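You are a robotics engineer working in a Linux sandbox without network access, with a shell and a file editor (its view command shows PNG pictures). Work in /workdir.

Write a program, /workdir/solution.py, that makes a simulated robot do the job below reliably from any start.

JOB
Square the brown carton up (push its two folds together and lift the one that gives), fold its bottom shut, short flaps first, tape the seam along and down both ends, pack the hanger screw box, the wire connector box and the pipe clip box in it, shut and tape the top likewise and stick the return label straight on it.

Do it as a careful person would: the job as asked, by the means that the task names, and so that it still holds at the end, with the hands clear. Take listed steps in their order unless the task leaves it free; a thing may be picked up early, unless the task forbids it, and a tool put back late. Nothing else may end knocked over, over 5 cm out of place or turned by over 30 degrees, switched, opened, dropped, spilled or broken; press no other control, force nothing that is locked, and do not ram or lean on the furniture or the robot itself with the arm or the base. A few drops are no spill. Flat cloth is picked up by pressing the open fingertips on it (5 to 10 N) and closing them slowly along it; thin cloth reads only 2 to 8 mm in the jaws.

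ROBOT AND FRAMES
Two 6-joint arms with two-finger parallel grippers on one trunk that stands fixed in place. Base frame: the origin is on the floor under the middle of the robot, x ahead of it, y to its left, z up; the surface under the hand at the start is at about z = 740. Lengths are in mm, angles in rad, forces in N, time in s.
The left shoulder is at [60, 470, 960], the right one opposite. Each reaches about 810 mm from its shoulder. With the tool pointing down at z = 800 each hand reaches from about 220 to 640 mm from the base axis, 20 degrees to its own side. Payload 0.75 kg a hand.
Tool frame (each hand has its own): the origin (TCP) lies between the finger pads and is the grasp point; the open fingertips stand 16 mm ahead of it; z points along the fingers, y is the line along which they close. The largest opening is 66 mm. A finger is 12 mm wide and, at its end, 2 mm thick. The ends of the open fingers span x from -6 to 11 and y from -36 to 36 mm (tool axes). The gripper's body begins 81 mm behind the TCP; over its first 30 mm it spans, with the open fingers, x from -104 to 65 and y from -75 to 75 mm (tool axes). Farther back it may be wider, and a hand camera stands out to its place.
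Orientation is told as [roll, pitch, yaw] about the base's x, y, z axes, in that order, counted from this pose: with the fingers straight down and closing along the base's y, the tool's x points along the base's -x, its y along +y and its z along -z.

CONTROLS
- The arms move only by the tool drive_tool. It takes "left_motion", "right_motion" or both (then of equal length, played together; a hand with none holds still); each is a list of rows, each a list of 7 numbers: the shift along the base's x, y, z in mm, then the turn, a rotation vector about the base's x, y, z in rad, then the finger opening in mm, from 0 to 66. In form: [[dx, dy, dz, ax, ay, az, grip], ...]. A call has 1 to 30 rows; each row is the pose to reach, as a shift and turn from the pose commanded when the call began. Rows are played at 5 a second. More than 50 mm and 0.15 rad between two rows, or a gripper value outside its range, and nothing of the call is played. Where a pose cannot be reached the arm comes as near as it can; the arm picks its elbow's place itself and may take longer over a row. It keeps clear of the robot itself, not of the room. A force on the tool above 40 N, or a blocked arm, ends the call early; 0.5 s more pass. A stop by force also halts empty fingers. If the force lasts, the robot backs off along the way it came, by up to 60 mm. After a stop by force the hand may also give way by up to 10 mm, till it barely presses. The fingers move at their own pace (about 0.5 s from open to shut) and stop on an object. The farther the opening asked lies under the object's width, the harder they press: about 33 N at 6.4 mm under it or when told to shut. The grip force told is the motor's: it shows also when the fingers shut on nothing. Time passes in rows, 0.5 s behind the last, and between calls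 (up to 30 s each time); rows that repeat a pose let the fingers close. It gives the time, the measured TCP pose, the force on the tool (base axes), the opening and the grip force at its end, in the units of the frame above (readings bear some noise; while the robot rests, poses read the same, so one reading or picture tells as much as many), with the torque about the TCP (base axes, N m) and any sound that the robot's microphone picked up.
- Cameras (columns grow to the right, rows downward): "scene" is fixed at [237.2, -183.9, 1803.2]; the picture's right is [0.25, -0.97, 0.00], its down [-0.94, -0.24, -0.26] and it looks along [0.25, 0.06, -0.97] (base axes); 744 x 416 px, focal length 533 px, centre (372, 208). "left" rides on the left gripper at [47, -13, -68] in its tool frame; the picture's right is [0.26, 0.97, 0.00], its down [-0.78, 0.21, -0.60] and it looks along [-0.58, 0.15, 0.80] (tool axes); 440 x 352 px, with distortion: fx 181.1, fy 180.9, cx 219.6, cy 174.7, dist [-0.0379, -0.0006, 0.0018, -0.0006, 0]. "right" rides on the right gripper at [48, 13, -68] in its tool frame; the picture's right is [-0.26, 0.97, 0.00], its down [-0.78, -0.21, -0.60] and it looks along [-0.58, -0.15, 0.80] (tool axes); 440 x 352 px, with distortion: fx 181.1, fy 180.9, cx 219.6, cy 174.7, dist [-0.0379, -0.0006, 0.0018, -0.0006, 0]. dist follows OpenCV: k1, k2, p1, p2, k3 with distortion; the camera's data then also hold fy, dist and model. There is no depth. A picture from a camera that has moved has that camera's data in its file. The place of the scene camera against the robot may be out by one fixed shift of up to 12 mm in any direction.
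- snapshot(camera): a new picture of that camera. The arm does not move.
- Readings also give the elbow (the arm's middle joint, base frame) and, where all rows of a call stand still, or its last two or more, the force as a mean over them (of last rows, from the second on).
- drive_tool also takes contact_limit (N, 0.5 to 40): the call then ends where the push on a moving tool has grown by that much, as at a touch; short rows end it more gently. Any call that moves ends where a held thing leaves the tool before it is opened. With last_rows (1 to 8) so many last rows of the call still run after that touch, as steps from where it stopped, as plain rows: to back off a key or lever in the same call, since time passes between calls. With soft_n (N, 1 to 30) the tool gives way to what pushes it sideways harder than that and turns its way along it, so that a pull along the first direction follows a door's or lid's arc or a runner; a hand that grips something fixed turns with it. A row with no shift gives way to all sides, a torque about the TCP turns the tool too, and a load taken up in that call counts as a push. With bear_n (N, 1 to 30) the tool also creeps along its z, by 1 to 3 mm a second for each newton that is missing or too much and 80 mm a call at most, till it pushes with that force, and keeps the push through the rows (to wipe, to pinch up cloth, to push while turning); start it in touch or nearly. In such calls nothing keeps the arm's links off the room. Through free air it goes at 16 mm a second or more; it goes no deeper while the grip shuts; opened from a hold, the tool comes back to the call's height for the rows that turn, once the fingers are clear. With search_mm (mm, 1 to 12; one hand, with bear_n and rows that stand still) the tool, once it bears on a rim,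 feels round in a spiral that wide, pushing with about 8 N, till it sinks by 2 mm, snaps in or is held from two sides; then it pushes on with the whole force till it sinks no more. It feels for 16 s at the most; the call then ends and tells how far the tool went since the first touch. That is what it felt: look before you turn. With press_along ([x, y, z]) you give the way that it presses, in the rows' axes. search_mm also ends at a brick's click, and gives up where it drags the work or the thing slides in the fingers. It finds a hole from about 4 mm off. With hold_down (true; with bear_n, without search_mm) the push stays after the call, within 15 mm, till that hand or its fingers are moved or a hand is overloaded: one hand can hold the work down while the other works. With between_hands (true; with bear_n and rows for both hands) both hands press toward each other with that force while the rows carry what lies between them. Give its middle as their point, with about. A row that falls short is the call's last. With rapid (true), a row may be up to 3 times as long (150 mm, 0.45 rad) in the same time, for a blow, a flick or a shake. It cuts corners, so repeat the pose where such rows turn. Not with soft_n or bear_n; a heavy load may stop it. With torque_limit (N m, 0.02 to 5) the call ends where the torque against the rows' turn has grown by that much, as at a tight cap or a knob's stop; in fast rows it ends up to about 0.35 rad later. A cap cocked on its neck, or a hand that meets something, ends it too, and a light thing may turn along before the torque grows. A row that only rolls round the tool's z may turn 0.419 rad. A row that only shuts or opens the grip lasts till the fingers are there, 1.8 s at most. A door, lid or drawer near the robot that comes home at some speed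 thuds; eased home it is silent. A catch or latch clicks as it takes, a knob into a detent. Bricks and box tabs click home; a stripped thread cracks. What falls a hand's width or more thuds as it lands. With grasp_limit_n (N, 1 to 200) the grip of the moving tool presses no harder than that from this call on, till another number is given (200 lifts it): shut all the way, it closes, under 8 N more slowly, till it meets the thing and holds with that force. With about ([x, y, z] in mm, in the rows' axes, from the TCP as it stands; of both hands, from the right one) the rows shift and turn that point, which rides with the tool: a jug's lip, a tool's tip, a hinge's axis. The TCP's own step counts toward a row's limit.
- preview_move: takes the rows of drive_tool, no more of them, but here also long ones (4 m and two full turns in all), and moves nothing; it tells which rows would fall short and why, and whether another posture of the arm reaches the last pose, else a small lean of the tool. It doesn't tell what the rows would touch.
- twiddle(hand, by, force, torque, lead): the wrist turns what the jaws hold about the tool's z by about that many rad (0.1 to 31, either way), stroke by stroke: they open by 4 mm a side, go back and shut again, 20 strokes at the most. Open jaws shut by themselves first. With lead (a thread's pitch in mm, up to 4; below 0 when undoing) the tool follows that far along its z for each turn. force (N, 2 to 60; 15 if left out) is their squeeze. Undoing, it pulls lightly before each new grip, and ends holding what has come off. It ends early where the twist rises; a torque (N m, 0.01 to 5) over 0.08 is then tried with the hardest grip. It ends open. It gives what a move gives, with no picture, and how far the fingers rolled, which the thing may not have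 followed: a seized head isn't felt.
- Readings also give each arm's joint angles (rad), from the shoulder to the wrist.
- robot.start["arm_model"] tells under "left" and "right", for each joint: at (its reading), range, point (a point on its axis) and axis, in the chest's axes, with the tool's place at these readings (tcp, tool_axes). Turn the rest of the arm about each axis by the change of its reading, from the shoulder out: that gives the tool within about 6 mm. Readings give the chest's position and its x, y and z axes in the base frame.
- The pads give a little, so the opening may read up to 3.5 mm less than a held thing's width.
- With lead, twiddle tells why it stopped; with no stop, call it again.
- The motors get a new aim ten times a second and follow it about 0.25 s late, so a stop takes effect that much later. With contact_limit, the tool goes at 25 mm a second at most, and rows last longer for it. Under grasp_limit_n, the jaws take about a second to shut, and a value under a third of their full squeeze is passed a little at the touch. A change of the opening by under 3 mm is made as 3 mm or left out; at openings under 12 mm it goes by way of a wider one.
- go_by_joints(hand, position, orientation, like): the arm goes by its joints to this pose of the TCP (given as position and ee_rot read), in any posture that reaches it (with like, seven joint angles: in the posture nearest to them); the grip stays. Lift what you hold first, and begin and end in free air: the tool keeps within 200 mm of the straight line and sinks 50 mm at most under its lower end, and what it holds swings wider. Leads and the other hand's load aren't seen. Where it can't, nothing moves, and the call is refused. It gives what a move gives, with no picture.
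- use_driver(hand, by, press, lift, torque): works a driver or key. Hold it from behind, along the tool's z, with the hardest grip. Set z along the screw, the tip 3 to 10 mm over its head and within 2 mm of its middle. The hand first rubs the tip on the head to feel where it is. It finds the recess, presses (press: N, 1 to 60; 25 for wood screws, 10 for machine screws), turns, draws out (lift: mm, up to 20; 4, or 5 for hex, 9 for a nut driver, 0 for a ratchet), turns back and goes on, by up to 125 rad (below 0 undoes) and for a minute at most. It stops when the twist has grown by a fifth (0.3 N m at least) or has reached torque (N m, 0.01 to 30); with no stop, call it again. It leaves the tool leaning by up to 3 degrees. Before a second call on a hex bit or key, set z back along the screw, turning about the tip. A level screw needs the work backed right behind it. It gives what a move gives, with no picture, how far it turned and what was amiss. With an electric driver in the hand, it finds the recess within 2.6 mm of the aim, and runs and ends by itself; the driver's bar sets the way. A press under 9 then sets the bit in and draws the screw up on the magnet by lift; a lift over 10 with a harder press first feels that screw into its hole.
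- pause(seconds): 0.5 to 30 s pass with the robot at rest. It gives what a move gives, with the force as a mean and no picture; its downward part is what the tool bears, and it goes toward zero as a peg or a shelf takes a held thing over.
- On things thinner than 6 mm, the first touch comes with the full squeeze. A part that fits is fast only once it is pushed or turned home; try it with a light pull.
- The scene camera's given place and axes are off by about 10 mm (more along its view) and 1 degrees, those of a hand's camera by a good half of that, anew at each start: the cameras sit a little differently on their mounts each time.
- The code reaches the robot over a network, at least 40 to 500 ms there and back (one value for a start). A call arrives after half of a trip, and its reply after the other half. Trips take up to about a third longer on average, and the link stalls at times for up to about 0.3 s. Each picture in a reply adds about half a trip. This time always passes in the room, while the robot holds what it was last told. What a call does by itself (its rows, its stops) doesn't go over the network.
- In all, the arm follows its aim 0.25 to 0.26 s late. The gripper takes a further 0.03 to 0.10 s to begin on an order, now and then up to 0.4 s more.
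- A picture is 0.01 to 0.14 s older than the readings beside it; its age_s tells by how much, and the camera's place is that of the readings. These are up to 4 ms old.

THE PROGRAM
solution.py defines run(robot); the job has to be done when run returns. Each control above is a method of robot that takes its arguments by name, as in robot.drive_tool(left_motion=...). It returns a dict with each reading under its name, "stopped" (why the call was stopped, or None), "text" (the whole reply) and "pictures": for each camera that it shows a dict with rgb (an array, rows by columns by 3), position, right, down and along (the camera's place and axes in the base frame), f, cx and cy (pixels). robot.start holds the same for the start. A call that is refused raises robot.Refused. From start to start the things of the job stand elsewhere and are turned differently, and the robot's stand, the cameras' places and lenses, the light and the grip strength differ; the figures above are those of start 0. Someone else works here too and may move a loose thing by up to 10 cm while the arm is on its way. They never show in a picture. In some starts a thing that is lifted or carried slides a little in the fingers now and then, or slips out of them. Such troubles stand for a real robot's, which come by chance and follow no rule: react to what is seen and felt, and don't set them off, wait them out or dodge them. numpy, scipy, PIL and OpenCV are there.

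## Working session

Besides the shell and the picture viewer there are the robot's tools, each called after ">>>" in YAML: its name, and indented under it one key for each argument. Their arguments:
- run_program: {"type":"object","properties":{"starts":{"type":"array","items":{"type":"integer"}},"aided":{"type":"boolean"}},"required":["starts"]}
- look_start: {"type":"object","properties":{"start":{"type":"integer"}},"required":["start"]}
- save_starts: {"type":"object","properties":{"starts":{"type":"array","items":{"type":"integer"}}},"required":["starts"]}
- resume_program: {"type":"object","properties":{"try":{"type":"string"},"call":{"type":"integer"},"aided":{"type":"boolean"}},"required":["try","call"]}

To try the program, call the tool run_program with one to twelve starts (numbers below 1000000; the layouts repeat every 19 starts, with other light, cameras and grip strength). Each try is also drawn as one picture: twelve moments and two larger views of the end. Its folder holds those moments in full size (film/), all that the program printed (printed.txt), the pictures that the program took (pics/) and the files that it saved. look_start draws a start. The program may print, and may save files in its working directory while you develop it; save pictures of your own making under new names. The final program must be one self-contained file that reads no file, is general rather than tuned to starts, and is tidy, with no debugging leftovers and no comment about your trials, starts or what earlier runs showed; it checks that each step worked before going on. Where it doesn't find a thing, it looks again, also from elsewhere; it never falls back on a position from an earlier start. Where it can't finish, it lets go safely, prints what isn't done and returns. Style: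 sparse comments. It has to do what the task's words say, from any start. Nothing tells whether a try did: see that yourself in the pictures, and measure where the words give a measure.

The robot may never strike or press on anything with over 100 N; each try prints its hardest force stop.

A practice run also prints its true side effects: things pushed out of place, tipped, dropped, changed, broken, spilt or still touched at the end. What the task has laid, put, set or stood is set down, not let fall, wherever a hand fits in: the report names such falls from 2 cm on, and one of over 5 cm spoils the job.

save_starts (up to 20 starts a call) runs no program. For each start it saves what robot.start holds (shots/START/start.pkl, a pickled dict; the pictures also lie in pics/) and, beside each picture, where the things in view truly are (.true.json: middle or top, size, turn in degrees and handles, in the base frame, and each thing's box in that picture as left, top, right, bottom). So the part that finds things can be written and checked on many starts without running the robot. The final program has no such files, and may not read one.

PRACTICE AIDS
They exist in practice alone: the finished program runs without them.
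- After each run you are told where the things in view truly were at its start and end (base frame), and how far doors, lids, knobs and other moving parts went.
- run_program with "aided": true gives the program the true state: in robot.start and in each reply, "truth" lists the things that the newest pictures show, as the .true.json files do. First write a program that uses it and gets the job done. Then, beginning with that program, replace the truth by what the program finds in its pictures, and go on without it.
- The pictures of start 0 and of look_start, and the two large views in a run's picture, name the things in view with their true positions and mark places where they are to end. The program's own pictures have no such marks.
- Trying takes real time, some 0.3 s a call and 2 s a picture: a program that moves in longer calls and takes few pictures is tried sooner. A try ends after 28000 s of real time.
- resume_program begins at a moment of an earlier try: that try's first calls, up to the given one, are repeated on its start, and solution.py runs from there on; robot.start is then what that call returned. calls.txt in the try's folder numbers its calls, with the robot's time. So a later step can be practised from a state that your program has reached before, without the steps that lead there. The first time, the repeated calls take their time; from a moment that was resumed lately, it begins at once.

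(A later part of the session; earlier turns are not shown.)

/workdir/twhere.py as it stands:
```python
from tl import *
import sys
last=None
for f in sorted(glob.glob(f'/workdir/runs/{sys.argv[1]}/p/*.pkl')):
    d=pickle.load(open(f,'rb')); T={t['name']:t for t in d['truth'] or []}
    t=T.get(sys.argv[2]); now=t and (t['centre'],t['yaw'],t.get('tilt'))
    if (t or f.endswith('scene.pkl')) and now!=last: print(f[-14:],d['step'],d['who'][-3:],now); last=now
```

```bash
cd /workdir && awk '/^== 1/{f=1} f' runs/124_start41/log.txt | cut -c1-220 | head -130
```

```text
== 1 square the carton up @call 113 pics 30 clock 237 real 325 cpu 38
  lying (561,-327,744) 96 ang 2 [] err (0,-4,-0)
flat [66895, 249, 350]
#115 R(563,-338,788) lag(1,-0,-4) F(2,-0,3) g66
  lying (561,-328,744) 96 ang 2 [2.0] err (0,-5,0)
#117 R(564,-338,767) lag(-0,0,17) F(-4,-0,14) g66 bear5
#118 R(564,-338,767) lag(-0,-0,-0) F(-1,-1,10) g66 bear5
#119 R(392,-299,768) lag(-9,8,-2) F(-4,-10,20) g66 bear10
  lying (391,-290,744) 92 ang 2 [2.0] err (1,-5,0)
#121 R(378,-285,768) lag(-8,5,-0) F(1,-6,12) g66 bear10
  lying (377,-277,744) 93 ang 0 [2.0] err (1,-6,-0)
DRAG -10 (380,-280,0) 91.6
#123 R(366,-281,874) lag(10,-4,15) F(0,0,-6) g66
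#124 R(254,-562,1081) lag(6,-6,9) F(1,0,-5) g66
  lying (371,-273,744) 94 ang 0 [2.0] err (-0,-3,-0)
flat [4, 160, 320, 320]
#127 L(358,-121,787) lag(-0,-8,-7) F(1,-2,4) g0 R(389,-593,781) lag(6,-4,2) F(1,0,3) g66
#128 L(359,-121,761) lag(5,-5,-0) F(-8,12,4) g0 R(389,-592,765) lag(5,-5,3) F(-5,4,4) g66
#129 L(361,-122,763) lag(5,-6,3) F(-6,8,4) g0 R(392,-597,766) lag(4,-4,4) F(-6,4,2) g66
  lying (371,-273,744) 94 ang 0 [2.0] err (0,-3,-0)
#131 L(363,-124,751) lag(4,-4,15) F(-10,17,12) g0 bear6
#132 L(363,-124,751) lag(4,-3,0) F(-9,14,11) g0 bear6
#133 R(391,-596,756) lag(5,-4,14) F(-6,3,8) g66 bear3
#134 R(391,-597,756) lag(5,-4,0) F(-6,4,7) g66 bear3
#135 R(388,-552,756) lag(5,12,4) F(5,-11,-0) g66 bear1
#136 R(388,-550,756) lag(5,10,-0) F(6,-13,-1) g66 bear10
#137 R(387,-549,773) lag(6,-0,3) F(6,-13,-7) g66 bear10
#138 R(388,-548,793) lag(5,-1,3) F(5,-12,-6) g66 bear10
#139 R(388,-545,813) lag(5,-2,3) F(6,-13,-6) g66 bear10
#140 R(384,-518,852) lag(2,-6,2) F(6,-10,-3) g66 bear7
#141 R(383,-487,885) lag(1,-2,-1) F(7,-9,2) g66 bear7
#142 R(384,-449,909) lag(-2,-3,-1) F(6,-9,10) g66 bear7
#143 R(381,-402,924) lag(-2,-10,-2) F(6,-4,8) g66 bear7
#144 R(378,-363,926) lag(-1,-5,1) F(-2,-7,10) g66 bear7
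#145 L(369,-115,775) lag(-5,-13,28) F(9,-12,-11) g0
#146 R(376,-352,924) lag(1,-16,-2) F(0,-0,12) g66
     [-73.7  -0.1 165.3] [143.6   8.3  24.3]
#147 R(374,-324,917) lag(1,-21,-5) F(-1,2,13) g66
     [-45.    0.2 158.2] [143.5   7.7  24.5]
#148 R(371,-304,906) lag(3,-12,3) F(-6,-4,4) g66
     [-25.7  -2.3 146.8] [143.    6.9  25.3]
#149 R(372,-299,897) lag(2,-18,12) F(1,1,9) g66 bear8
#150 L(361,-23,892) lag(-0,8,-7) F(8,-9,-7) g0
#151 L(290,462,1112) lag(5,17,-24) F(1,1,-7) g0
#153 R(371,-302,876) lag(-0,-1,4) F(1,-0,5) g66 bear13
     135.6 134.8 [-23.7  -1.4 116.7]
#154 R(371,-302,873) lag(0,-2,5) F(2,-0,4) g66 bear10
     134.8 134 [-24.   -2.2 113.5]
#155 R(370,-302,826) lag(1,-2,47) F(1,0,4) g66 bear12
#157 R(369,-322,841) lag(3,-2,13) F(6,2,-6) g66 bear3
     134 118 [-43.1  -5.6  82. ]
#158 R(370,-344,857) lag(3,-3,1) F(4,1,-6) g66 bear1
     118 102 [-65.8  -6.1  97.5]
#159 R(372,-368,955) lag(-2,-2,2) F(1,1,-6) g66
#160 R(264,-571,1090) lag(-4,1,-1) F(1,-1,-4) g66
  lying (377,-191,744) 94 ang 82 [80.1] err (2,-2,-0)
lifting (377,-206,847) (377,-206,847) 636.4 41.5
base {'left': (240, True), 'right': (120, False)}
#163 L(365,-27,869) lag(-5,-13,12) F(-6,6,6) g60 R(389,-384,876) lag(4,0,3) F(2,-1,2) g60
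#164 L(364,-32,837) lag(2,-4,10) F(-6,6,6) g60 R(384,-377,846) lag(4,2,1) F(-6,0,5) g60
#165 L(366,-34,841) lag(3,-6,16) F(-4,4,2) g60 R(388,-375,845) lag(4,2,4) F(-4,-0,4) g60
#166 L(366,-37,843) lag(3,-5,20) F(-3,5,-2) g60 R(389,-374,845) lag(4,1,6) F(-3,-0,0) g60
#167 L(368,-59,855) lag(2,-3,9) F(-7,8,5) g60 R(389,-354,843) lag(3,0,7) F(5,-1,-7) g60
#168 L(379,-70,854) lag(-8,8,9) F(-12,19,10) g59 R(393,-350,845) lag(-2,-3,6) F(7,-13,-8) g60 bear10
#169 L(380,-71,854) lag(-9,8,9) F(-10,21,10) g59 R(393,-351,845) lag(-2,-3,6) F(5,-12,-6) g60 bear10
span 248.8 [array([118.7,  11.4,   7.3]), array([-129.9,    7.1,   -2.2])]
#170 L(386,-71,855) lag(-17,5,17) F(6,3,-10) g60 R(395,-350,868) lag(-9,5,4) F(6,-12,-8) g60 bear10
#171 L(411,5,959) lag(-35,3,9) F(2,14,-8) g59 R(403,-279,967) lag(-20,7,4) F(4,-18,-5) g60 bear10
#172 L(412,50,904) lag(3,28,-5) F(-4,5,-1) g60 R(410,-177,893) lag(4,-22,0) F(-6,-1,4) g60 bear10
Trouble: the carton slipped from the hands.

#173 L(417,70,1011) lag(-3,4,5) F(0,-1,-7) g60 R(412,-202,1003) lag(-4,-1,8) F(-0,-0,-6) g60
#174 L(300,467,1100) lag(-7,8,-6) F(8,-1,3) g60 R(265,-569,1091) lag(-7,2,-5) F(6,-3,5) g60
  standing (320,-31,875) 131 moved (-75,29) err ? l0 r0 f0 b0 []
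== 2 shut and tape its bottom @call 177 pics 38 clock 370 real 504 cpu 46
  standing (318,-29,875) 132 moved (-2,2) err ? l*13 r*-0 f0 b0 []
excess 104127.6 (395,-60,875) 90
base {'left': (0, False), 'right': (0, False)}
#179 L(191,110,995) lag(0,-8,11) F(1,4,3) g60 R(435,-160,900) lag(1,-3,7) F(-0,0,3) g60
#180 L(202,101,913) lag(-2,-2,-10) F(-1,4,6) g60 R(435,-160,900) lag(-0,-0,5) F(0,0,4) g60 {'left hand out of reach, approached as far as the arm can': 'row 3 (row 3: joint 6 at its end (1 is at the shoulder); short by 1
Trouble: an arm was stopped on its way.

#181 L(185,117,1008) lag(3,5,5) F(-0,-7,-6) g60 R(450,-177,993) lag(0,-3,17) F(2,1,-7) g60
#182 L(289,470,1087) lag(2,9,-5) F(-0,-1,-5) g60 R(262,-571,1090) lag(-1,5,-2) F(5,-2,4) g60
  standing (319,-30,875) 130 moved (1,-1) err ? l*12 r*0 f0 b0 []
excess 97277.5 (395,-60,875) 90
base {'left': (0, False), 'right': (0, False)}
#186 L(196,116,996) lag(-1,-13,10) F(-0,-1,6) g60 R(429,-164,901) lag(5,-2,7) F(1,-0,3) g60
#187 L(205,107,919) lag(-1,-6,-16) F(-1,5,6) g60 R(429,-164,901) lag(4,1,4) F(-0,-0,2) g60 {'left hand out of reach, approached as far as the arm can': 'row 3 (row 3: joint 6 at its end (1 is at the shoulder); short by 1
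Trouble: an arm was stopped on its way.

#188 L(191,123,1007) lag(-0,5,5) F(1,-8,-7) g60 R(446,-184,993) lag(-2,-0,17) F(2,1,-6) g60
#189 L(289,466,1085) lag(1,13,-3) F(1,-0,-3) g60 R(265,-568,1093) lag(-5,2,-6) F(6,-2,4) g60
  standing (319,-30,875) 132 moved (-0,0) err ? l*12 r*-1 f0 b0 []
excess 102504.6 (395,-60,875) 90
base {'left': (0, False), 'right': (0, False)}
#193 L(191,111,993) lag(-0,-10,13) F(-1,0,2) g60 R(433,-164,900) lag(4,0,7) F(1,-1,2) g60
#194 L(202,104,912) lag(-1,-5,-9) F(-1,6,5) g60 R(433,-164,900) lag(3,3,5) F(0,-1,3) g60 {'left hand out of reach, approached as far as the arm can': 'row 3 (row 3: joint 6 at its end (1 is at the shoulder); short by 13.
Trouble: an arm was stopped on its way.

#195 L(186,119,1010) lag(2,6,2) F(-0,-8,-5) g60 R(450,-178,993) lag(-2,-5,17) F(1,1,-5) g60
#196 L(289,465,1088) lag(2,14,-6) F(-0,-1,-4) g60 R(263,-563,1090) lag(-3,-3,-2) F(5,-2,4) g60
  standing (319,-30,875) 131 moved (-0,0) err ? l*11 r*0 f0 b0 []
excess 101989.6 (395,-60,875) 90
base {'left': (0, False), 'right': (0, False)}
#200 L(192,113,996) lag(0,-12,10) F(-1,1,4) g60 R(434,-165,902) lag(2,1,6) F(-1,-1,4) g60
#201 L(201,105,914) lag(0,-6,-11) F(-2,6,6) g60 R(434,-165,902) lag(1,4,3) F(-1,-0,3) g60 {'left hand out of reach, approached as far as the arm can': 'row 3 (row 3: joint 6 at its end (1 is at the shoulder); short by 12
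Trouble: an arm was stopped on its way.

#202 L(186,117,1003) lag(1,9,10) F(0,-4,-7) g60 R(450,-181,991) lag(-1,-4,19) F(2,1,-6) g60
#203 L(290,466,1085) lag(1,14,-3) F(1,-0,-5) g60 R(264,-566,1091) lag(-3,0,-3) F(6,-2,5) g60
  standing (321,-32,875) 131 moved (2,-2) err ? l*12 r*-1 f0 b0 []
excess 97682.3 (395,-60,875) 90
base {'left': (0, False), 'right': (0, False)}
#207 L(196,112,991) lag(-2,-12,15) F(-1,4,3) g60 R(436,-163,904) lag(2,-3,4) F(1,0,3) g60
#208 L(206,102,913) lag(-3,-4,-10) F(0,5,6) g60 R(436,-163,903) lag(1,0,2) F(0,0,3) g60 {'left hand out of reach, approached as far as the arm can': 'row 3 (row 3: joint 6 at its end (1 is at the shoulder); short by 13.0
Trouble: an arm was stopped on its way.

#209 L(188,115,1008) lag(3,8,4) F(0,-6,-6) g60 R(453,-180,992) lag(-2,-2,18) F(2,1,-6) g60
#210 L(287,467,1087) lag(3,13,-5) F(0,-0,-6) g60 R(260,-571,1087) lag(-0,5,1) F(4,-3,4) g60
  standing (321,-31,875) 131 moved (0,1) err ? l*11 r*2 f0 b0 []
excess 97739.6 (395,-60,875) 90
base {'left': (0, False), 'right': (0, False)}
#214 L(192,113,998) lag(2,-12,8) F(-0,0,5) g60 R(437,-166,900) lag(0,0,7) F(2,0,3) g60
#215 L(202,105,914) lag(1,-7,-11) F(-0,6,5) g60 R(437,-166,900) lag(-0,3,5) F(-0,-1,3) g60 {'left hand out of reach, approached as far as the arm can': 'row 3 (row 3: joint 6 at its end (1 is at the shoulder); short by 1
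Trouble: an arm was stopped on its way.

GAVE UP
#216 L(188,118,1007) lag(-0,8,5) F(-0,-7,-6) g60 R(453,-180,995) lag(-0,-5,15) F(1,1,-6) g60
#217 L(291,464,1085) lag(-0,15,-3) F(0,-0,-4) g60 R(259,-562,1090) lag(1,-4,-2) F(6,-2,5) g60
```

```bash
cd /workdir && for r in runs/124_start*; do echo "${r##*/}: $(awk '/^== 1/{f=1} /^== 2/{f=0} f' $r/log.txt | grep -A12 '^base' | grep '^base\|^span\|Trouble\|standing' | cut -c1-120 | tr '\n' ' ')"; done; for r in 42 44; do awk '/^== 1/{f=1} /^== 2/{f=0} f' runs/124_start$r/log.txt | grep -B2 -A16 '^base' | cut -c1-200; done
```

```text
124_start38: base {'left': (240, False), 'right': (120, False)} span 251.3 [array([123.6,  14.5,   1.2]), array([-127.6,    8.1,   -3.1])]   standing (410,-60,875) 90 moved (15,0) err (5,-0,0) l0/-0 r0/-0 f0 b0/0 [88.2] 
124_start39: base {'left': (240, False), 'right': (120, False)} span 247.8 [array([122.8,   8.1,  -0.1]), array([-125. ,    8.8,    0.1])]   standing (408,-61,875) 89 moved (13,-1) err (-3,1,0) l0/-0 r0/-0 f0 b0/0 [88.6] 
124_start41: base {'left': (240, True), 'right': (120, False)} span 248.8 [array([118.7,  11.4,   7.3]), array([-129.9,    7.1,   -2.2])] Trouble: the carton slipped from the hands. 
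124_start42: base {'left': (240, True), 'right': (120, False)} span 251.9 [array([118.3,  13.9,  10.8]), array([-132.9,    4.2,   -4.4])] Trouble: the carton slipped from the hands. 
124_start43: base {'left': (240, False), 'right': (120, False)} span 248.8 [array([120.2,   8.5,  -0.2]), array([-128.6,    9. ,   -0.9])]   standing (436,-43,875) 91 moved (11,-3) err (-7,-3,-1) l0/-0 r0/-0 f0 b0/0 [86.5] 
124_start44: base {'left': (120, False), 'right': (120, False)} span 249.9 [array([118.8,  10.6,  -0.3]), array([-131.1,    8.8,   -3.3])] base {'left': (120, False), 'right': (120, False)} span 249.4 [array([120.7,   8.5,  -0.9]), array([-128.6,   12.1,   -3.1])] 
124_start45: base {'left': (120, False), 'right': (120, False)} Trouble: an arm was stopped on its way. base {'left': (120, False), 'right': (120, False)} span 248.5 [array([120.1,  10.2,   0.6]), array([-128.3,    5.2,   -2. ])] 
124_start46: base {'left': (285, False), 'right': (105, False)} span 246.2 [array([117.5,  13.9,   0.4]), array([-128.3,    1.6,   -5.9])]   standing (332,-58,875) 92 moved (-33,2) err (-1,8,-0) l0/-0 r0/0 f0 b0/0 [87.7] 
124_start48: base {'left': (240, False), 'right': (120, False)} span 251.2 [array([124.6,  14.9,   2.5]), array([-126.5,    8.4,   -1.1])]   standing (398,-56,875) 88 moved (13,4) err (4,5,0) l0/-0 r0/-0 f0 b0/0 [90.2] 
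124_start49: base {'left': (240, False), 'right': (120, False)} span 250.9 [array([124.3,  10. ,   0.8]), array([-126.5,   11.9,   -1.1])]   standing (444,-41,875) 91 moved (14,-1) err (6,6,-0) l0/-0 r0/-0 f0/1 b0/0 [85.1] 
124_start52: base {'left': (285, False), 'right': (120, False)} span 246.5 [array([121. ,  21.5,  -1.6]), array([-125.1,    7.8,   -4.6])]   standing (377,-162,875) 95 moved (17,-2) err (-8,0,-1) l0/-0 r0/-0 f0 b0/0 [88.1] 
124_start54: base {'left': (285, False), 'right': (120, False)} span 248.0 [array([120.6,  22.2,   8.2]), array([-126.6,    6.1,   -3.5])] 
  lying (352,-296,744) 94 ang 92 [93.0] err (4,5,1)
lifting (352,-291,847) (340,-222,847) 634.1 58.3
base {'left': (240, True), 'right': (120, False)}
#151 L(341,-112,865) lag(1,0,12) F(-5,8,6) g60 R(362,-465,877) lag(8,-10,4) F(1,-0,4) g60
#152 L(342,-117,835) lag(-0,-4,11) F(-5,7,6) g60 R(360,-459,847) lag(3,-1,-0) F(-4,3,5) g60
#153 L(340,-119,837) lag(1,-7,22) F(-2,4,-1) g60 R(363,-462,846) lag(2,-1,1) F(-4,2,4) g60
#154 L(342,-122,843) lag(1,-7,26) F(-1,3,-3) g60 R(363,-461,846) lag(2,-0,1) F(-2,2,4) g60
#155 L(343,-145,858) lag(1,-4,11) F(-6,11,5) g60 R(363,-442,844) lag(1,1,4) F(3,-2,-3) g60
#156 L(354,-156,858) lag(-10,8,11) F(-5,14,6) g60 R(364,-439,842) lag(-0,-3,5) F(6,-13,-8) g59 bear10
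#157 L(357,-156,857) lag(-13,8,12) F(-10,26,8) g60 R(365,-440,843) lag(-1,-2,5) F(7,-18,-8) g59 bear10
span 251.9 [array([118.3,  13.9,  10.8]), array([-132.9,    4.2,   -4.4])]
#158 L(354,-87,858) lag(-22,4,13) F(7,2,-13) g60 R(358,-368,868) lag(-8,6,4) F(5,-14,-8) g60 bear10
#159 L(380,-5,966) lag(-26,4,5) F(0,14,-5) g60 R(378,-289,966) lag(-15,8,5) F(1,-15,-3) g60 bear10
#160 L(408,56,909) lag(-0,20,-6) F(-1,2,-1) g60 R(405,-183,890) lag(5,-17,3) F(-5,-2,5) g60 bear10
Trouble: the carton slipped from the hands.

#161 L(410,73,1008) lag(-3,3,13) F(1,-1,-6) g60 R(407,-207,1003) lag(-5,-1,8) F(2,0,-6) g60
#162 L(295,465,1099) lag(-5,2,-13) F(8,-2,4) g60 R(266,-570,1092) lag(-15,9,-8) F(6,-2,4) g60
  standing (333,-39,875) 133 moved (-57,21) err ? l0 r0 f0 b0 []
  lying (320,-305,744) 93 ang 86 [92.7] err ?
lifting (321,-313,847) (334,-275,847) 680.1 7.7
base {'left': (120, False), 'right': (120, False)}
#171 L(309,-121,947) lag(42,18,26) F(-6,10,4) g60 R(331,-488,876) lag(-14,18,-8) F(3,-1,2) g60
#172 L(308,-134,865) lag(4,-4,12) F(-5,9,6) g60 R(331,-488,876) lag(0,0,1) F(2,-1,3) g60
#173 L(309,-138,836) lag(2,-5,11) F(-6,9,7) g60 R(328,-481,846) lag(2,-2,1) F(-4,4,6) g60
#174 L(310,-143,843) lag(1,-4,15) F(-5,7,4) g60 R(331,-482,846) lag(4,-2,1) F(-6,2,5) g60
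#175 L(313,-164,847) lag(-0,-5,11) F(-7,11,5) g60 R(332,-465,842) lag(0,1,5) F(5,-5,-6) g60
#176 L(321,-177,846) lag(-9,9,12) F(-9,25,9) g60 R(337,-458,844) lag(-4,-6,4) F(5,-14,-7) g60 bear10
#177 L(323,-178,846) lag(-10,10,12) F(-4,14,7) g60 R(338,-459,844) lag(-5,-5,4) F(6,-15,-8) g60 bear10
span 249.9 [array([118.8,  10.6,  -0.3]), array([-131.1,    8.8,   -3.3])]
#178 L(334,-142,847) lag(-10,7,26) F(6,-2,-12) g60 R(356,-422,869) lag(-14,7,3) F(8,-15,-8) g60 bear10
#179 L(336,-145,874) lag(-14,118,97) F(0,-1,-0) g60 R(356,-414,945) lag(-22,107,22) F(-6,2,3) g60 bear10 !!stopped in row 7 (left hand): the force on the tool passed its limit a
#180 L(338,-142,899) lag(-14,115,72) F(-5,8,1) g60 R(355,-415,967) lag(-24,106,3) F(-7,3,2) g60 bear10 !!stopped in row 8 (left hand): the force on the tool passed its limit a
#181 L(320,-74,974) lag(4,47,-3) F(-6,8,3) g60 R(341,-262,971) lag(-10,-47,-1) F(-2,-1,-6) g60 bear10 {'left hand out of reach, approached as far as the arm can': 'row 27 (row 27: joint 6 at its end (
Trouble: the carton slipped from the hands.

#182 L(320,-74,974) lag(-4,25,36) F(-7,8,2) g60 R(343,-273,989) lag(2,-13,19) F(-2,0,-6) g60 {'left hand out of reach, approached as far as the arm can': 'row 1 (row 1: joint 6 at its end (1 is at the
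#183 L(330,312,1072) lag(-40,-13,-8) F(10,-3,3) g60 R(263,-569,1093) lag(17,-19,11) F(3,-0,-1) g60
--
  lying (321,-206,744) 93 ang 86 [92.6] err ?
lifting (322,-214,847) (322,-214,847) 619.2 -8.6
base {'left': (120, False), 'right': (120, False)}
#188 L(312,-30,910) lag(43,19,23) F(-5,6,4) g60 R(331,-389,876) lag(-19,18,-7) F(3,-1,4) g60
#189 L(311,-35,869) lag(3,-4,7) F(-5,6,6) g60 R(331,-389,876) lag(-1,1,1) F(3,-1,4) g60
#190 L(311,-40,839) lag(3,-4,8) F(-4,6,7) g60 R(326,-383,847) lag(3,-1,1) F(-6,2,6) g60
#191 L(313,-44,845) lag(2,-4,11) F(-5,6,5) g60 R(331,-384,846) lag(3,-0,1) F(-5,2,5) g60
#192 L(315,-64,847) lag(2,-4,8) F(-4,7,6) g60 R(332,-366,844) lag(-1,2,3) F(4,-2,-1) g60
#193 L(323,-77,846) lag(-6,8,9) F(-6,17,7) g60 R(340,-357,844) lag(-8,-7,3) F(6,-13,-6) g60 bear10
#194 L(323,-77,846) lag(-7,9,9) F(-7,16,7) g60 R(340,-358,844) lag(-8,-6,3) F(4,-12,-5) g60 bear10
span 249.4 [array([120.7,   8.5,  -0.9]), array([-128.6,   12.1,   -3.1])]
#195 L(324,-78,847) lag(-10,4,25) F(5,2,-12) g60 R(345,-358,868) lag(-16,5,3) F(6,-14,-8) g60 bear10
#196 L(335,-2,957) lag(-19,5,14) F(-5,15,-0) g60 R(350,-281,966) lag(-22,5,-0) F(4,-14,-6) g60 bear10 {'left hand out of reach, approached as far as the arm can': 'row 26 (row 26: joint 6 at its end (
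#197 L(337,-2,960) lag(-15,4,10) F(-1,13,1) g60 R(343,-280,967) lag(-15,2,3) F(8,-16,-8) g60 bear10 {'left hand out of reach, approached as far as the arm can': 'row 1 (row 1: joint 6 at its end (1 is
#198 L(341,1,961) lag(-20,1,9) F(5,10,-2) g60 R(336,-278,967) lag(-8,0,3) F(8,-17,-10) g60 bear10 {'left hand out of reach, approached as far as the arm can': 'row 1 (row 1: joint 6 at its end (1 is a
#199 L(354,11,959) lag(3,69,-66) F(6,14,-2) g60 R(337,-267,969) lag(16,68,-73) F(-4,-23,-5) g60 bear10 {'left hand out of reach, approached as far as the arm can': 'row 1 (row 1: joint 6 at its end (1
#200 L(361,19,956) lag(-3,60,-63) F(6,19,-3) g60 R(347,-259,971) lag(6,60,-76) F(-7,-29,2) g60 bear10 {'left hand out of reach, approached as far as the arm can': 'row 1 (row 1: joint 6 at its end (1 
#201 L(364,24,954) lag(-6,54,-60) F(6,22,-5) g60 R(354,-254,972) lag(-0,54,-76) F(-7,-32,3) g60 bear10 {'left hand out of reach, approached as far as the arm can': 'row 1 (row 1: joint 6 at its end (1
#202 L(327,80,879) lag(39,-1,-20) F(-6,14,10) g61 R(335,-199,874) lag(14,-0,8) F(-6,-12,4) g60 bear8
```

```bash
cd /workdir && awk '/^== 1/{f=1} f' runs/124_start45/log.txt | sed -n '/^lifting/,$p' | cut -c1-190 | head -150
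```

```text
lifting (318,-230,847) (328,-212,847) 618.8 16.4
base {'left': (120, False), 'right': (120, False)}
#208 L(301,-52,877) lag(-21,-10,-10) F(-4,5,5) g60 R(331,-404,877) lag(14,-14,2) F(-1,0,3) g60 {'left hand out of reach, approached as far as the arm can': "row 30 (row 30: the arm would mee
Trouble: an arm was stopped on its way.

#209 L(301,-31,1000) lag(2,5,9) F(7,-8,-7) g60 R(334,-428,1003) lag(-5,-1,12) F(1,-0,-6) g60
#210 L(295,465,1091) lag(13,11,11) F(8,-1,3) g60 R(262,-569,1088) lag(-10,13,-3) F(5,-4,4) g60
  lying (316,-211,744) 95 ang 79 [80.1] err (-5,0,0)
lifting (318,-230,847) (328,-213,847) 619.5 16.2
base {'left': (120, False), 'right': (120, False)}
#214 L(302,-51,870) lag(-21,-11,-3) F(-4,6,6) g60 R(332,-405,875) lag(13,-14,4) F(2,-2,3) g60
#215 L(302,-52,869) lag(1,-9,-22) F(-3,5,6) g60 R(329,-402,866) lag(4,2,-20) F(-4,2,5) g60 {'left hand out of reach, approached as far as the arm can': "row 1 (row 1: the arm would meet the 
#216 L(302,-62,846) lag(0,1,1) F(-4,7,6) g60 R(333,-400,847) lag(-0,-0,-0) F(-5,1,4) g60
#217 L(305,-80,848) lag(0,-0,-1) F(-4,7,6) g60 R(335,-382,845) lag(-3,2,1) F(2,-2,2) g60
#218 L(316,-94,847) lag(-11,13,-0) F(-8,21,8) g60 R(335,-373,845) lag(-4,-6,2) F(5,-12,-2) g60 bear10
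#219 L(316,-94,847) lag(-11,13,-0) F(-7,20,8) g60 R(335,-374,845) lag(-4,-6,2) F(4,-12,-2) g60 bear10
span 248.5 [array([120.1,  10.2,   0.6]), array([-128.3,    5.2,   -2. ])]
#220 L(331,-79,848) lag(-15,5,23) F(4,4,-14) g60 R(350,-358,866) lag(-9,6,8) F(6,-17,-7) g60 bear10
#221 L(361,2,949) lag(-32,1,20) F(8,10,-10) g60 R(350,-278,964) lag(-11,1,10) F(1,-17,-3) g60 bear10 {'left hand out of reach, approached as far as the arm can': 'row 26 (row 26: joint 6 at 
#222 L(359,3,950) lag(-32,0,20) F(9,11,-11) g60 R(348,-276,965) lag(-9,1,5) F(4,-19,-4) g60 bear10 {'left hand out of reach, approached as far as the arm can': 'row 1 (row 1: joint 6 at its 
#223 L(357,4,952) lag(-30,-1,18) F(9,9,-12) g60 R(344,-275,967) lag(-5,-1,4) F(3,-18,-4) g60 bear10 {'left hand out of reach, approached as far as the arm can': 'row 1 (row 1: joint 6 at its
#224 L(357,9,949) lag(10,71,-55) F(8,15,-12) g60 R(352,-270,971) lag(18,70,-80) F(-4,-27,3) g60 bear10 {'left hand out of reach, approached as far as the arm can': 'row 1 (row 1: joint 6 at 
#225 L(358,14,946) lag(9,65,-52) F(7,16,-14) g60 R(364,-264,974) lag(7,64,-83) F(-5,-30,6) g60 bear10 {'left hand out of reach, approached as far as the arm can': 'row 1 (row 1: joint 6 at i
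#226 L(357,18,943) lag(11,61,-50) F(-1,4,-1) g60 R(374,-260,973) lag(-3,61,-82) F(5,0,-2) g60 bear10 !!stopped in row 2 (right hand): the arm was blocked (hand on something  {'left hand out 
#227 L(372,78,866) lag(-18,1,-10) F(-6,14,10) g60 R(385,-206,888) lag(-9,7,-8) F(-3,-14,9) g60 bear8
  standing (360,-59,875) 95 moved (10,1) err (-6,4,1) l0/-0 r0/-0 f0/0 b0/0 [82.3]
#229 L(372,77,866) lag(-16,1,-11) F(-1,10,9) g60 R(366,-208,882) lag(-13,7,1) F(4,-12,-3) g60 bear8
  standing (351,-69,875) 89 moved (-9,-10) err (-5,-2,0) l0/-0 r0/-0 f0 b0/0 [85.8]
#231 L(371,78,866) lag(-15,0,-11) F(2,3,6) g60 R(361,-207,881) lag(-7,6,3) F(4,-6,-5) g60 bear3
#232 L(370,121,854) lag(1,7,1) F(5,-4,-9) g60 R(358,-250,881) lag(2,-8,3) F(4,2,-8) g60
#233 L(373,131,952) lag(3,10,60) F(6,-3,-8) g60 R(356,-264,996) lag(-2,-6,53) F(1,-0,-6) g60 {'left hand out of reach, approached as far as the arm can': 'row 5 (row 5: joint 6 at its end (1
#234 L(301,372,1067) lag(20,7,4) F(1,-1,-5) g60 R(263,-569,1095) lag(-15,14,-11) F(6,-2,3) g60
#235 L(290,469,1096) lag(1,2,-1) F(4,0,2) g60 R(263,-569,1095) lag(-3,-1,-5) F(5,-1,2) g60
  standing (343,-66,875) 86 moved (-8,2) err ? l0 r0 f0 b0 [89.6]
== 2 shut and tape its bottom @call 238 pics 56 clock 439 real 644 cpu 62
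  standing (343,-67,875) 87 moved (-0,-1) err ? l*-2 r*0 f0 b0 [89.6]
excess 125.0 (350,-60,875) 90
#240 L(352,141,1032) lag(1,-11,8) F(-5,4,-1) g56 R(330,-273,1038) lag(-1,1,9) F(-1,-2,3) g56
#241 L(351,95,983) lag(1,-3,7) F(0,1,4) g56 R(333,-227,989) lag(2,1,1) F(0,-1,4) g56
#242 L(352,93,986) lag(3,-3,10) F(-7,6,-3) g56 R(333,-225,989) lag(2,3,3) F(-1,-1,3) g56
#243 L(354,92,990) lag(2,-2,10) F(-8,7,-3) g56 R(334,-224,989) lag(2,2,5) F(-1,-1,1) g56
#244 L(351,77,989) lag(0,-4,8) F(-7,8,-2) g56 R(331,-211,992) lag(3,3,5) F(-6,-4,-3) g56
#245 L(353,69,989) lag(-3,-6,9) F(-7,9,-3) g56 R(333,-204,992) lag(2,5,6) F(-5,-6,-3) g56
#246 L(353,62,990) lag(-7,-9,8) F(-6,9,0) g56 R(335,-197,992) lag(-0,7,6) F(-7,-7,-1) g56
#247 L(353,54,989) lag(-11,-12,8) F(-6,13,-0) g56 R(335,-189,990) lag(-2,11,7) F(-6,-9,-0) g56
#248 L(348,42,985) lag(-12,-14,8) F(-5,13,-1) g56 R(334,-177,986) lag(-4,11,8) F(-7,-11,-1) g56
#249 L(347,31,978) lag(-13,-15,9) F(-4,15,-0) g56 R(334,-167,980) lag(-4,13,8) F(-6,-12,-1) g56
#250 L(344,17,970) lag(-12,-12,8) F(-4,13,1) g57 R(334,-151,971) lag(-4,9,7) F(-6,-8,0) g56
#251 L(343,9,957) lag(-10,-11,6) F(-4,11,3) g56 R(335,-140,961) lag(-4,6,2) F(-1,-4,7) g56
#252 L(343,3,946) lag(-9,-6,0) F(2,1,7) g56 R(335,-136,946) lag(-2,2,0) F(0,-1,7) g56
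#253 L(339,2,927) lag(-0,-3,3) F(-5,9,1) g57 R(333,-137,927) lag(2,-0,1) F(-5,-2,2) g56
#254 L(340,7,912) lag(7,3,4) F(-7,8,1) g56 R(334,-143,913) lag(5,-4,2) F(-5,-3,1) g56
#255 L(347,21,901) lag(7,2,4) F(-6,7,2) g56 R(339,-157,902) lag(3,-2,1) F(-6,-4,2) g56
#256 L(347,31,890) lag(8,2,6) F(-8,9,1) g56 R(337,-165,892) lag(3,-2,3) F(-5,-3,0) g56
#257 L(348,35,888) lag(8,8,3) F(3,-10,5) g56 R(337,-170,890) lag(2,-6,1) F(-1,3,2) g56
#259 L(347,6,941) lag(-1,2,19) F(9,-12,-2) g56 R(338,-141,947) lag(6,-0,19) F(7,6,-2) g56
#260 L(352,56,1013) lag(-1,1,-2) F(5,-7,-1) g56 R(335,-191,1017) lag(-2,1,1) F(2,2,-5) g56
#261 L(295,469,1106) lag(-1,10,-16) F(7,-0,3) g56 R(261,-569,1100) lag(2,1,-15) F(6,-3,3) g56
  standing (341,-65,875) 87 moved (-2,2) err ? l*94 r*95 f0 b0 [88.8]
== long @call 264 pics 58 clock 476 real 693 cpu 65
#265 R(254,-61,1066) lag(-4,-1,12) F(-4,-6,-3) g66
#266 R(255,-59,1037) lag(1,2,2) F(0,0,4) g66
#267 R(255,-59,1002) lag(2,2,3) F(0,0,3) g66
#268 R(255,-59,1000) lag(1,3,5) F(-1,-4,1) g2
#269 R(257,-58,1000) lag(-1,1,5) F(1,-1,13) g2 bear8
#270 L(455,10,1050) lag(-2,-11,13) F(-10,9,-3) g0
#271 L(457,9,1030) lag(0,-1,6) F(2,-1,4) g0
#272 L(459,8,1003) lag(-1,-1,2) F(2,-1,6) g0
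#273 L(443,19,988) lag(-15,-10,21) F(15,-8,1) g0
     0 [-13.6  49.4] 0.7
#274 L(427,21,1000) lag(-30,-21,25) F(17,-7,-1) g0
     14 [ 1.9 61.6] 14.2
#275 L(414,21,1000) lag(-46,-32,20) F(18,-1,1) g0
     28 [14.5 61.9] 28.3
#276 L(371,-6,992) lag(-30,-15,12) F(15,-8,2) g0
     42 [56.8 54.1] 43.6
#277 L(357,-1,975) lag(-7,-2,7) F(10,-9,4) g0
     56 [70.6 36.7] 28.3
#278 L(375,12,968) lag(-6,-1,-4) F(2,1,8) g0
     70 [53.8 30.4] 6.9
#279 L(372,7,944) lag(-2,3,-7) F(3,-1,11) g0
#280 L(373,5,944) lag(-3,5,-6) F(2,-1,14) g0 bear13
    flap down 6.7
#281 R(253,-58,991) lag(-2,3,8) F(-1,-2,2) g66
#282 R(254,-57,1041) lag(-5,2,24) F(1,2,-4) g66
  standing (341,-65,875) 87 moved (0,0) err (1,-5,-0) l94/92 r95/92 f0/1 b90/90 [88.2]
Trouble: the carton is not where it stood.

#284 L(365,29,984) lag(6,-7,38) F(0,-1,-6) g0 R(254,-66,1046) lag(-0,-3,-5) F(7,10,2) g66
#285 L(289,472,1073) lag(7,5,16) F(7,-0,3) g0 R(264,-570,1106) lag(1,3,-20) F(6,-3,3) g66
  standing (331,-57,875) 87 moved (-10,8) err ? l94 r95 f*-2 b*54 []
excess 544.2 (350,-60,875) 90
base {'left': (0, False), 'right': (0, False)}
#289 L(340,121,902) lag(-19,-11,-7) F(-6,3,5) g60 R(320,-234,903) lag(18,-12,4) F(-2,-1,5) g60
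#290 L(338,116,872) lag(1,-2,4) F(-6,3,6) g60 R(320,-228,872) lag(3,1,2) F(-3,-1,5) g60
#291 L(336,96,871) lag(3,-3,4) F(-5,4,5) g60 R(322,-208,873) lag(2,2,3) F(-5,-2,6) g60
#292 L(348,85,871) lag(-9,8,4) F(-6,15,6) g60 R(326,-196,872) lag(-3,-10,3) F(-5,-14,7) g60 bear10
#293 L(348,85,871) lag(-9,8,4) F(-2,13,5) g60 R(327,-196,872) lag(-3,-11,3) F(-4,-14,8) g60 bear10
span 249.9 [array([126.5,  10.1,  -4.4]), array([-123.3,    3.2,   -2.9])]
#294 L(360,83,870) lag(-10,-4,13) F(-1,12,-4) g60 R(352,-198,878) lag(-3,-2,7) F(-5,-9,5) g60 bear10
#295 L(363,81,872) lag(-13,-4,6) F(-4,13,5) g60 R(353,-201,873) lag(-3,-2,6) F(-5,-8,5) g60 bear8
  standing (362,-60,875) 89 moved (12,-0) err (-2,-2,0) l94/92 r95/92 f-2/1 b54/53 [90.1]
#297 L(358,81,870) lag(-23,-3,8) F(8,7,-4) g60 R(348,-201,872) lag(-7,-0,6) F(3,-10,-0) g60 bear8
  standing (357,-61,875) 88 moved (-5,-1) err (-2,-2,-0) l94/92 r95/92 f-2/1 b54/53 [90.0]
#299 L(355,81,870) lag(-20,-4,8) F(8,4,-4) g60 R(347,-202,872) lag(-7,-1,6) F(1,-6,1) g60 bear3
#300 L(355,121,866) lag(1,9,12) F(6,-3,-10) g60 R(346,-240,870) lag(0,-12,8) F(3,1,-4) g60
#301 L(354,141,1026) lag(7,-1,-2) F(2,1,-7) g60 R(345,-259,1028) lag(-3,-0,10) F(1,0,-6) g60
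#302 L(294,468,1100) lag(11,9,2) F(6,1,2) g60 R(260,-571,1093) lag(-11,15,-11) F(5,-3,4) g60
SLIDE from (331,-57,875) 87 to (350,-60,875) 90
  standing (353,-60,875) 88 moved (-4,1) err ? l94 r95 f-2 b54 []
#306 R(400,-62,1052) lag(-4,-3,15) F(-1,-0,2) g36
#307 R(399,-61,990) lag(2,1,3) F(0,-0,6) g36
#308 R(398,-61,961) lag(2,1,-0) F(0,1,6) g36
#309 R(402,-61,946) lag(-3,1,14) F(4,-0,16) g36 bear14
#310 R(402,-61,946) lag(-3,1,0) F(3,-1,16) g36 bear14
#311 L(237,26,1052) lag(-4,-11,11) F(-4,7,-2) g0
#312 L(238,24,1032) lag(-1,-1,3) F(2,-0,4) g0
#313 L(238,23,1000) lag(-2,-0,4) F(1,1,3) g0
#314 L(260,23,1000) lag(8,-2,10) F(-8,9,-2) g0
     0 [-9.2 61.6] -1.6
#315 L(280,17,1005) lag(13,1,8) F(-9,9,-0) g0
     14 [10.6 67.3] 7.5
#316 L(297,17,1000) lag(16,6,2) F(-10,5,2) g0
     28 [27.4 62.4] 13.0
#317 L(312,20,986) lag(15,6,-0) F(-7,5,6) g0
     42 [42.2 48.4] 15.8
#318 L(323,21,973) lag(11,5,-2) F(-4,3,7) g0
     56 [53.  34.8] 14.8
#319 L(326,21,959) lag(7,5,-4) F(-0,-1,9) g0
     70 [56.6 21.7] 10.7
#320 L(330,23,944) lag(-2,3,-8) F(2,0,11) g0
#321 L(332,21,944) lag(-3,4,-7) F(3,-2,16) g0 bear13
    flap down 6.6
#322 L(330,24,944) lag(2,-4,16) F(-1,0,4) g0
#323 L(330,25,945) lag(3,-4,22) F(-0,-1,-1) g0
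#324 L(329,25,948) lag(3,-5,26) F(0,-3,-3) g0
#325 L(328,26,954) lag(5,-5,27) F(3,-4,-2) g0
#326 L(359,17,963) lag(9,-4,18) F(-8,7,1) g66
    straddle 18.3
#327 L(365,15,945) lag(3,-2,36) F(1,-1,8) g66 bear10
#328 L(367,13,944) lag(2,-1,1) F(1,0,12) g66 bear10
#329 R(395,-118,1013) lag(7,-3,33) F(2,2,-5) g36
#330 R(255,-566,1072) lag(8,0,12) F(7,-3,2) g36
  standing (356,-61,875) 89 moved (3,-1) err (-4,-2,0) l94/93 r95/93 f*91/90 b*90/90 [90.0]
== tape @call 332 pics 64 clock 601 real 878 cpu 73
#333 R(428,-805,894) lag(2,-13,8) F(-7,8,1) g56
   share 0.65 [ 437.6 -810.9   16.7]
#335 R(431,-811,814) lag(-1,-4,3) F(1,-0,4) g56
#336 R(430,-812,782) lag(0,-3,4) F(2,-1,3) g56
#337 R(430,-812,780) lag(1,-3,5) F(-1,0,5) g22
```

```bash
cd /workdir && sed -n '/^== tape @call 332/,$p' runs/124_start45/log.txt | cut -c1-190 | head -75; python3 twhere.py 124_start45 'red tape gun' | head -20
```

```text
== tape @call 332 pics 64 clock 601 real 878 cpu 73
#333 R(428,-805,894) lag(2,-13,8) F(-7,8,1) g56
   share 0.65 [ 437.6 -810.9   16.7]
#335 R(431,-811,814) lag(-1,-4,3) F(1,-0,4) g56
#336 R(430,-812,782) lag(0,-3,4) F(2,-1,3) g56
#337 R(430,-812,780) lag(1,-3,5) F(-1,0,5) g22
#338 R(487,-795,1029) lag(-11,-1,73) F(-4,4,-3) g22 {'right hand out of reach, approached as far as the arm can': 'row 15 (row 15: the arm is stretched; short by 10.0 mm and 0.0 rad)'}
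#339 R(487,-800,1002) lag(-27,-5,104) F(-4,4,-5) g22 !!stopped in row 3 (right hand): the force on the tool passed its limit 
#340 R(485,-799,988) lag(2,-0,14) F(11,-9,-2) g22
#341 R(484,-800,991) lag(3,-0,11) F(-4,4,-8) g22
   held share 0.47 [-21.    8.1  -0.4  -7.2]
  standing (357,-61,875) 88 moved (0,-0) err (-3,-2,-0) l94/92 r95/92 f91/86 b90/83 [90.0]
#345 R(376,-492,1156) lag(-27,70,32) F(11,-2,1) g22 {'right hand out of reach, approached as far as the arm can': 'row 11 (row 11: joint 5 at its end (1 is at the shoulder); short by 7.0 mm 
== strip1 @call 345 pics 68 clock 624 real 920 cpu 75
#346 R(375,-485,1159) lag(-13,199,-15) F(14,-2,3) g22 {'right hand out of reach, approached as far as the arm can': 'row 1 (row 1: joint 5 at its end (1 is at the shoulder); short by 17.0 mm
   ((-12, 150, 18), []) est (394,39,30)  g22
   held share 0.21 [-23.1   8.9  -1.3  -8.1]
#348 R(348,-282,1086) lag(16,-4,8) F(-1,-3,-1) g23
   ((-12, 100, 18), []) est (-4,-2,90)  g23
   held share 0.39 [-19.7   9.1  -5.1  -6.6]
#350 R(352,-274,1090) lag(5,2,8) F(7,-6,-6) g23
   ((-12, 100, 18), []) est (-12,-3,91)  g23
   held share 0.39 [-20.    8.4  -5.5  -5.9]
off [-7.5  2.   9.6] [-76.2 -36.5 242. ]
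#352 R(353,-274,1064) lag(6,3,-7) F(-0,-4,4) g22
   ((-12, 60, 18), []) est (-15,7,74)  g22
#353 R(353,-274,1055) lag(4,3,-7) F(1,-4,3) g22
   ((-12, 50, 18), []) est (-16,7,66)  g22
#354 R(353,-274,1047) lag(5,2,-9) F(-0,-4,4) g22
   ((-12, 40, 18), []) est (-16,9,57)  g22
#355 R(354,-275,1039) lag(4,4,-11) F(-0,-6,6) g22
   ((-12, 30, 18), []) est (-16,11,51)  g22
#356 R(354,-275,1030) lag(3,3,-13) F(0,-6,5) g22
   ((-12, 20, 18), []) est (-17,12,44)  g22
#357 R(354,-274,1020) lag(3,3,-13) F(0,-6,5) g22
   ((-12, 10, 18), []) est (-18,12,35)  g22
Trouble: the tape does not take.

#358 R(355,-270,1130) lag(-7,-4,23) F(2,0,-9) g22
#359 L(368,31,1004) lag(7,2,18) F(2,-2,-7) g66
#360 L(288,464,1091) lag(7,12,1) F(8,-1,3) g66
== back @call 361 pics 71 clock 645 real 954 cpu 77
#362 R(355,-270,1134) lag(-1,-4,16) F(7,-0,-6) g24
#363 R(355,-270,1134) lag(-1,-5,16) F(5,-1,-7) g23
   held share 0.58 [-17.1   5.9   9.2  -8.4]
#366 R(556,-771,1055) lag(-5,-7,32) F(12,-14,-2) g22
#367 R(553,-768,999) lag(7,-10,13) F(-1,-1,-0) g22
#368 R(553,-768,998) lag(6,-7,14) F(0,-1,-1) g22
#369 R(434,-804,821) lag(9,2,-5) F(-0,0,3) g22
#370 R(434,-808,782) lag(7,-10,5) F(-10,9,8) g22
#371 R(435,-809,781) lag(7,-9,7) F(-3,4,4) g56
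#372 R(435,-809,884) lag(7,-7,24) F(3,-2,-6) g56
#373 R(426,-806,880) lag(5,-7,20) F(13,-11,-1) g56
   share 0.61 [ 443.5 -804.5   17.8]
   gun off by [5.  8.1 0. ] 1.1
#375 R(261,-566,1087) lag(1,4,3) F(5,-2,3) g56
  standing (324,71,875) 93 moved (-33,132) err (-3,-2,-0) l94/92 r95 f*96/53 b*54/54 [91.7]
excess 21872.8 (350,-60,875) 90
base {'left': (0, False), 'right': (0, False)}
#378 L(315,247,904) lag(-20,-9,-7) F(-0,0,5) g60 R(329,-106,900) lag(21,-11,9) F(-5,-3,5) g60
#379 L(315,243,878) lag(-1,-2,-2) F(-5,1,6) g60 R(329,-102,870) lag(3,3,4) F(-5,-3,6) g60 {'left hand out of reach, approached as far as the arm can': 'row 3 (row 3: joint 6 at its end (1 is
#380 L(316,242,877) lag(-1,-1,-2) F(-4,1,5) g60 R(331,-99,872) lag(1,-0,3) F(-4,-3,4) g60
#381 L(316,223,878) lag(1,-2,-3) F(-4,1,4) g60 R(330,-78,875) lag(1,-1,0) F(-4,-5,5) g60
#382 L(324,212,879) lag(-7,8,-4) F(-5,14,5) g60 R(337,-70,875) lag(-6,-9,0) F(-5,-16,8) g60 bear10
#383 L(325,213,879) lag(-8,8,-4) F(-4,12,3) g60 R(337,-70,875) lag(-6,-9,0) F(-4,-13,5) g60 bear10
span 250.6 [array([125.5,   7.8,   3.6]), array([-125.1,    6.9,   -0.3])]
#384 L(356,84,882) lag(-5,-4,-1) F(-6,9,5) g60 R(352,-197,875) lag(-4,-5,6) F(5,-2,-10) g60 bear10
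#385 L(363,80,878) lag(-13,-3,-4) F(-6,14,10) g60 R(354,-202,872) lag(-4,-1,1) F(-5,-10,4) g60 bear8
  standing (359,-62,875) 88 moved (9,-2) err (-4,-3,0) l94/92 r95/92 f96/53 b54/54 [90.0]
#387 L(363,80,878) lag(-13,-3,-4) F(1,4,6) g60 R(354,-202,872) lag(-4,-1,1) F(-3,-5,4) g60 bear3
#388 L(365,125,865) lag(-2,4,8) F(6,-4,-9) g60 R(353,-244,872) lag(-0,-9,1) F(3,1,-3) g60
#389 L(365,143,1025) lag(6,2,-2) F(1,-0,-6) g60 R(351,-265,1028) lag(-3,1,11) F(0,0,-7) g60
#390 L(294,468,1100) lag(11,9,2) F(6,-1,5) g60 R(262,-569,1092) lag(-13,14,-10) F(4,-3,4) g60
SLIDE from (324,71,875) 93 to (350,-60,875) 90
  standing (359,-61,875) 88 moved (0,2) err ? l94 r95 f96 b54 []
/0006_left.pkl 0 clear the table ['survey', 'calibrate', 'view'] ([521.0, -769.0, 769.0], 16.0, 0)
0021_scene.pkl 0 clear the table ['clear_table', 'survey', 'view'] None
0046_right.pkl 0 clear the table ['survey', 'see_gun', 'view'] ([521.0, -769.0, 769.0], 16.0, 0)
0109_scene.pkl 1 square the carton up ['square', 'see_lying', 'view'] None
0175_scene.pkl 1 square the carton up ['expect_lying', 'see_lying', 'view'] ([521.0, -769.0, 769.0], 16.0, 0)
0207_scene.pkl 1 square the carton up ['square', 'see_lying', 'view'] None
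0334_right.pkl tape ['take_gun', 'hover_over_gun', 'view'] ([521.0, -769.0, 769.0], 16.0, 0)
0342_right.pkl tape ['let_hang', 'see_held_gun', 'view'] ([511.0, -761.0, 892.0], 27.0, 65)
0344_scene.pkl tape ['tape', 'see_standing', 'view'] ([511.0, -762.0, 893.0], 27.0, 65)
0347_scene.pkl strip1 ['hover', 'see_held_gun', 'view'] ([375.0, -440.0, 1057.0], 65.0, 84)
0349_scene.pkl strip1 ['hover', 'see_held_gun', 'view'] ([343.0, -171.0, 1052.0], 87.0, 89)
0351_scene.pkl strip1 ['hover', 'see_held_gun', 'view'] ([351.0, -163.0, 1056.0], 85.0, 89)
0364_right.pkl back ['let_hang', 'see_held_gun', 'view'] ([350.0, -157.0, 1103.0], 87.0, 90)
0374_right.pkl back ['slide_gun', 'hover_over_gun', 'view'] ([528.0, -761.0, 769.0], 16.0, 0)
0377_scene.pkl back ['line_up', 'see_standing', 'view'] None
0420_right.pkl tape ['take_gun', 'hover_over_gun', 'view'] ([528.0, -761.0, 769.0], 16.0, 0)
0428_right.pkl tape ['let_hang', 'see_held_gun', 'view'] ([522.0, -753.0, 889.0], 27.0, 63)
0433_scene.pkl strip1 ['hover', 'see_held_gun', 'view'] ([385.0, -454.0, 1047.0], 58.0, 82)
0435_scene.pkl strip1 ['hover', 'see_held_gun', 'view'] ([341.0, -173.0, 1051.0], 87.0, 90)
0437_scene.pkl strip1 ['hover', 'see_held_gun', 'view'] ([351.0, -161.0, 1057.0], 85.0, 90)
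```

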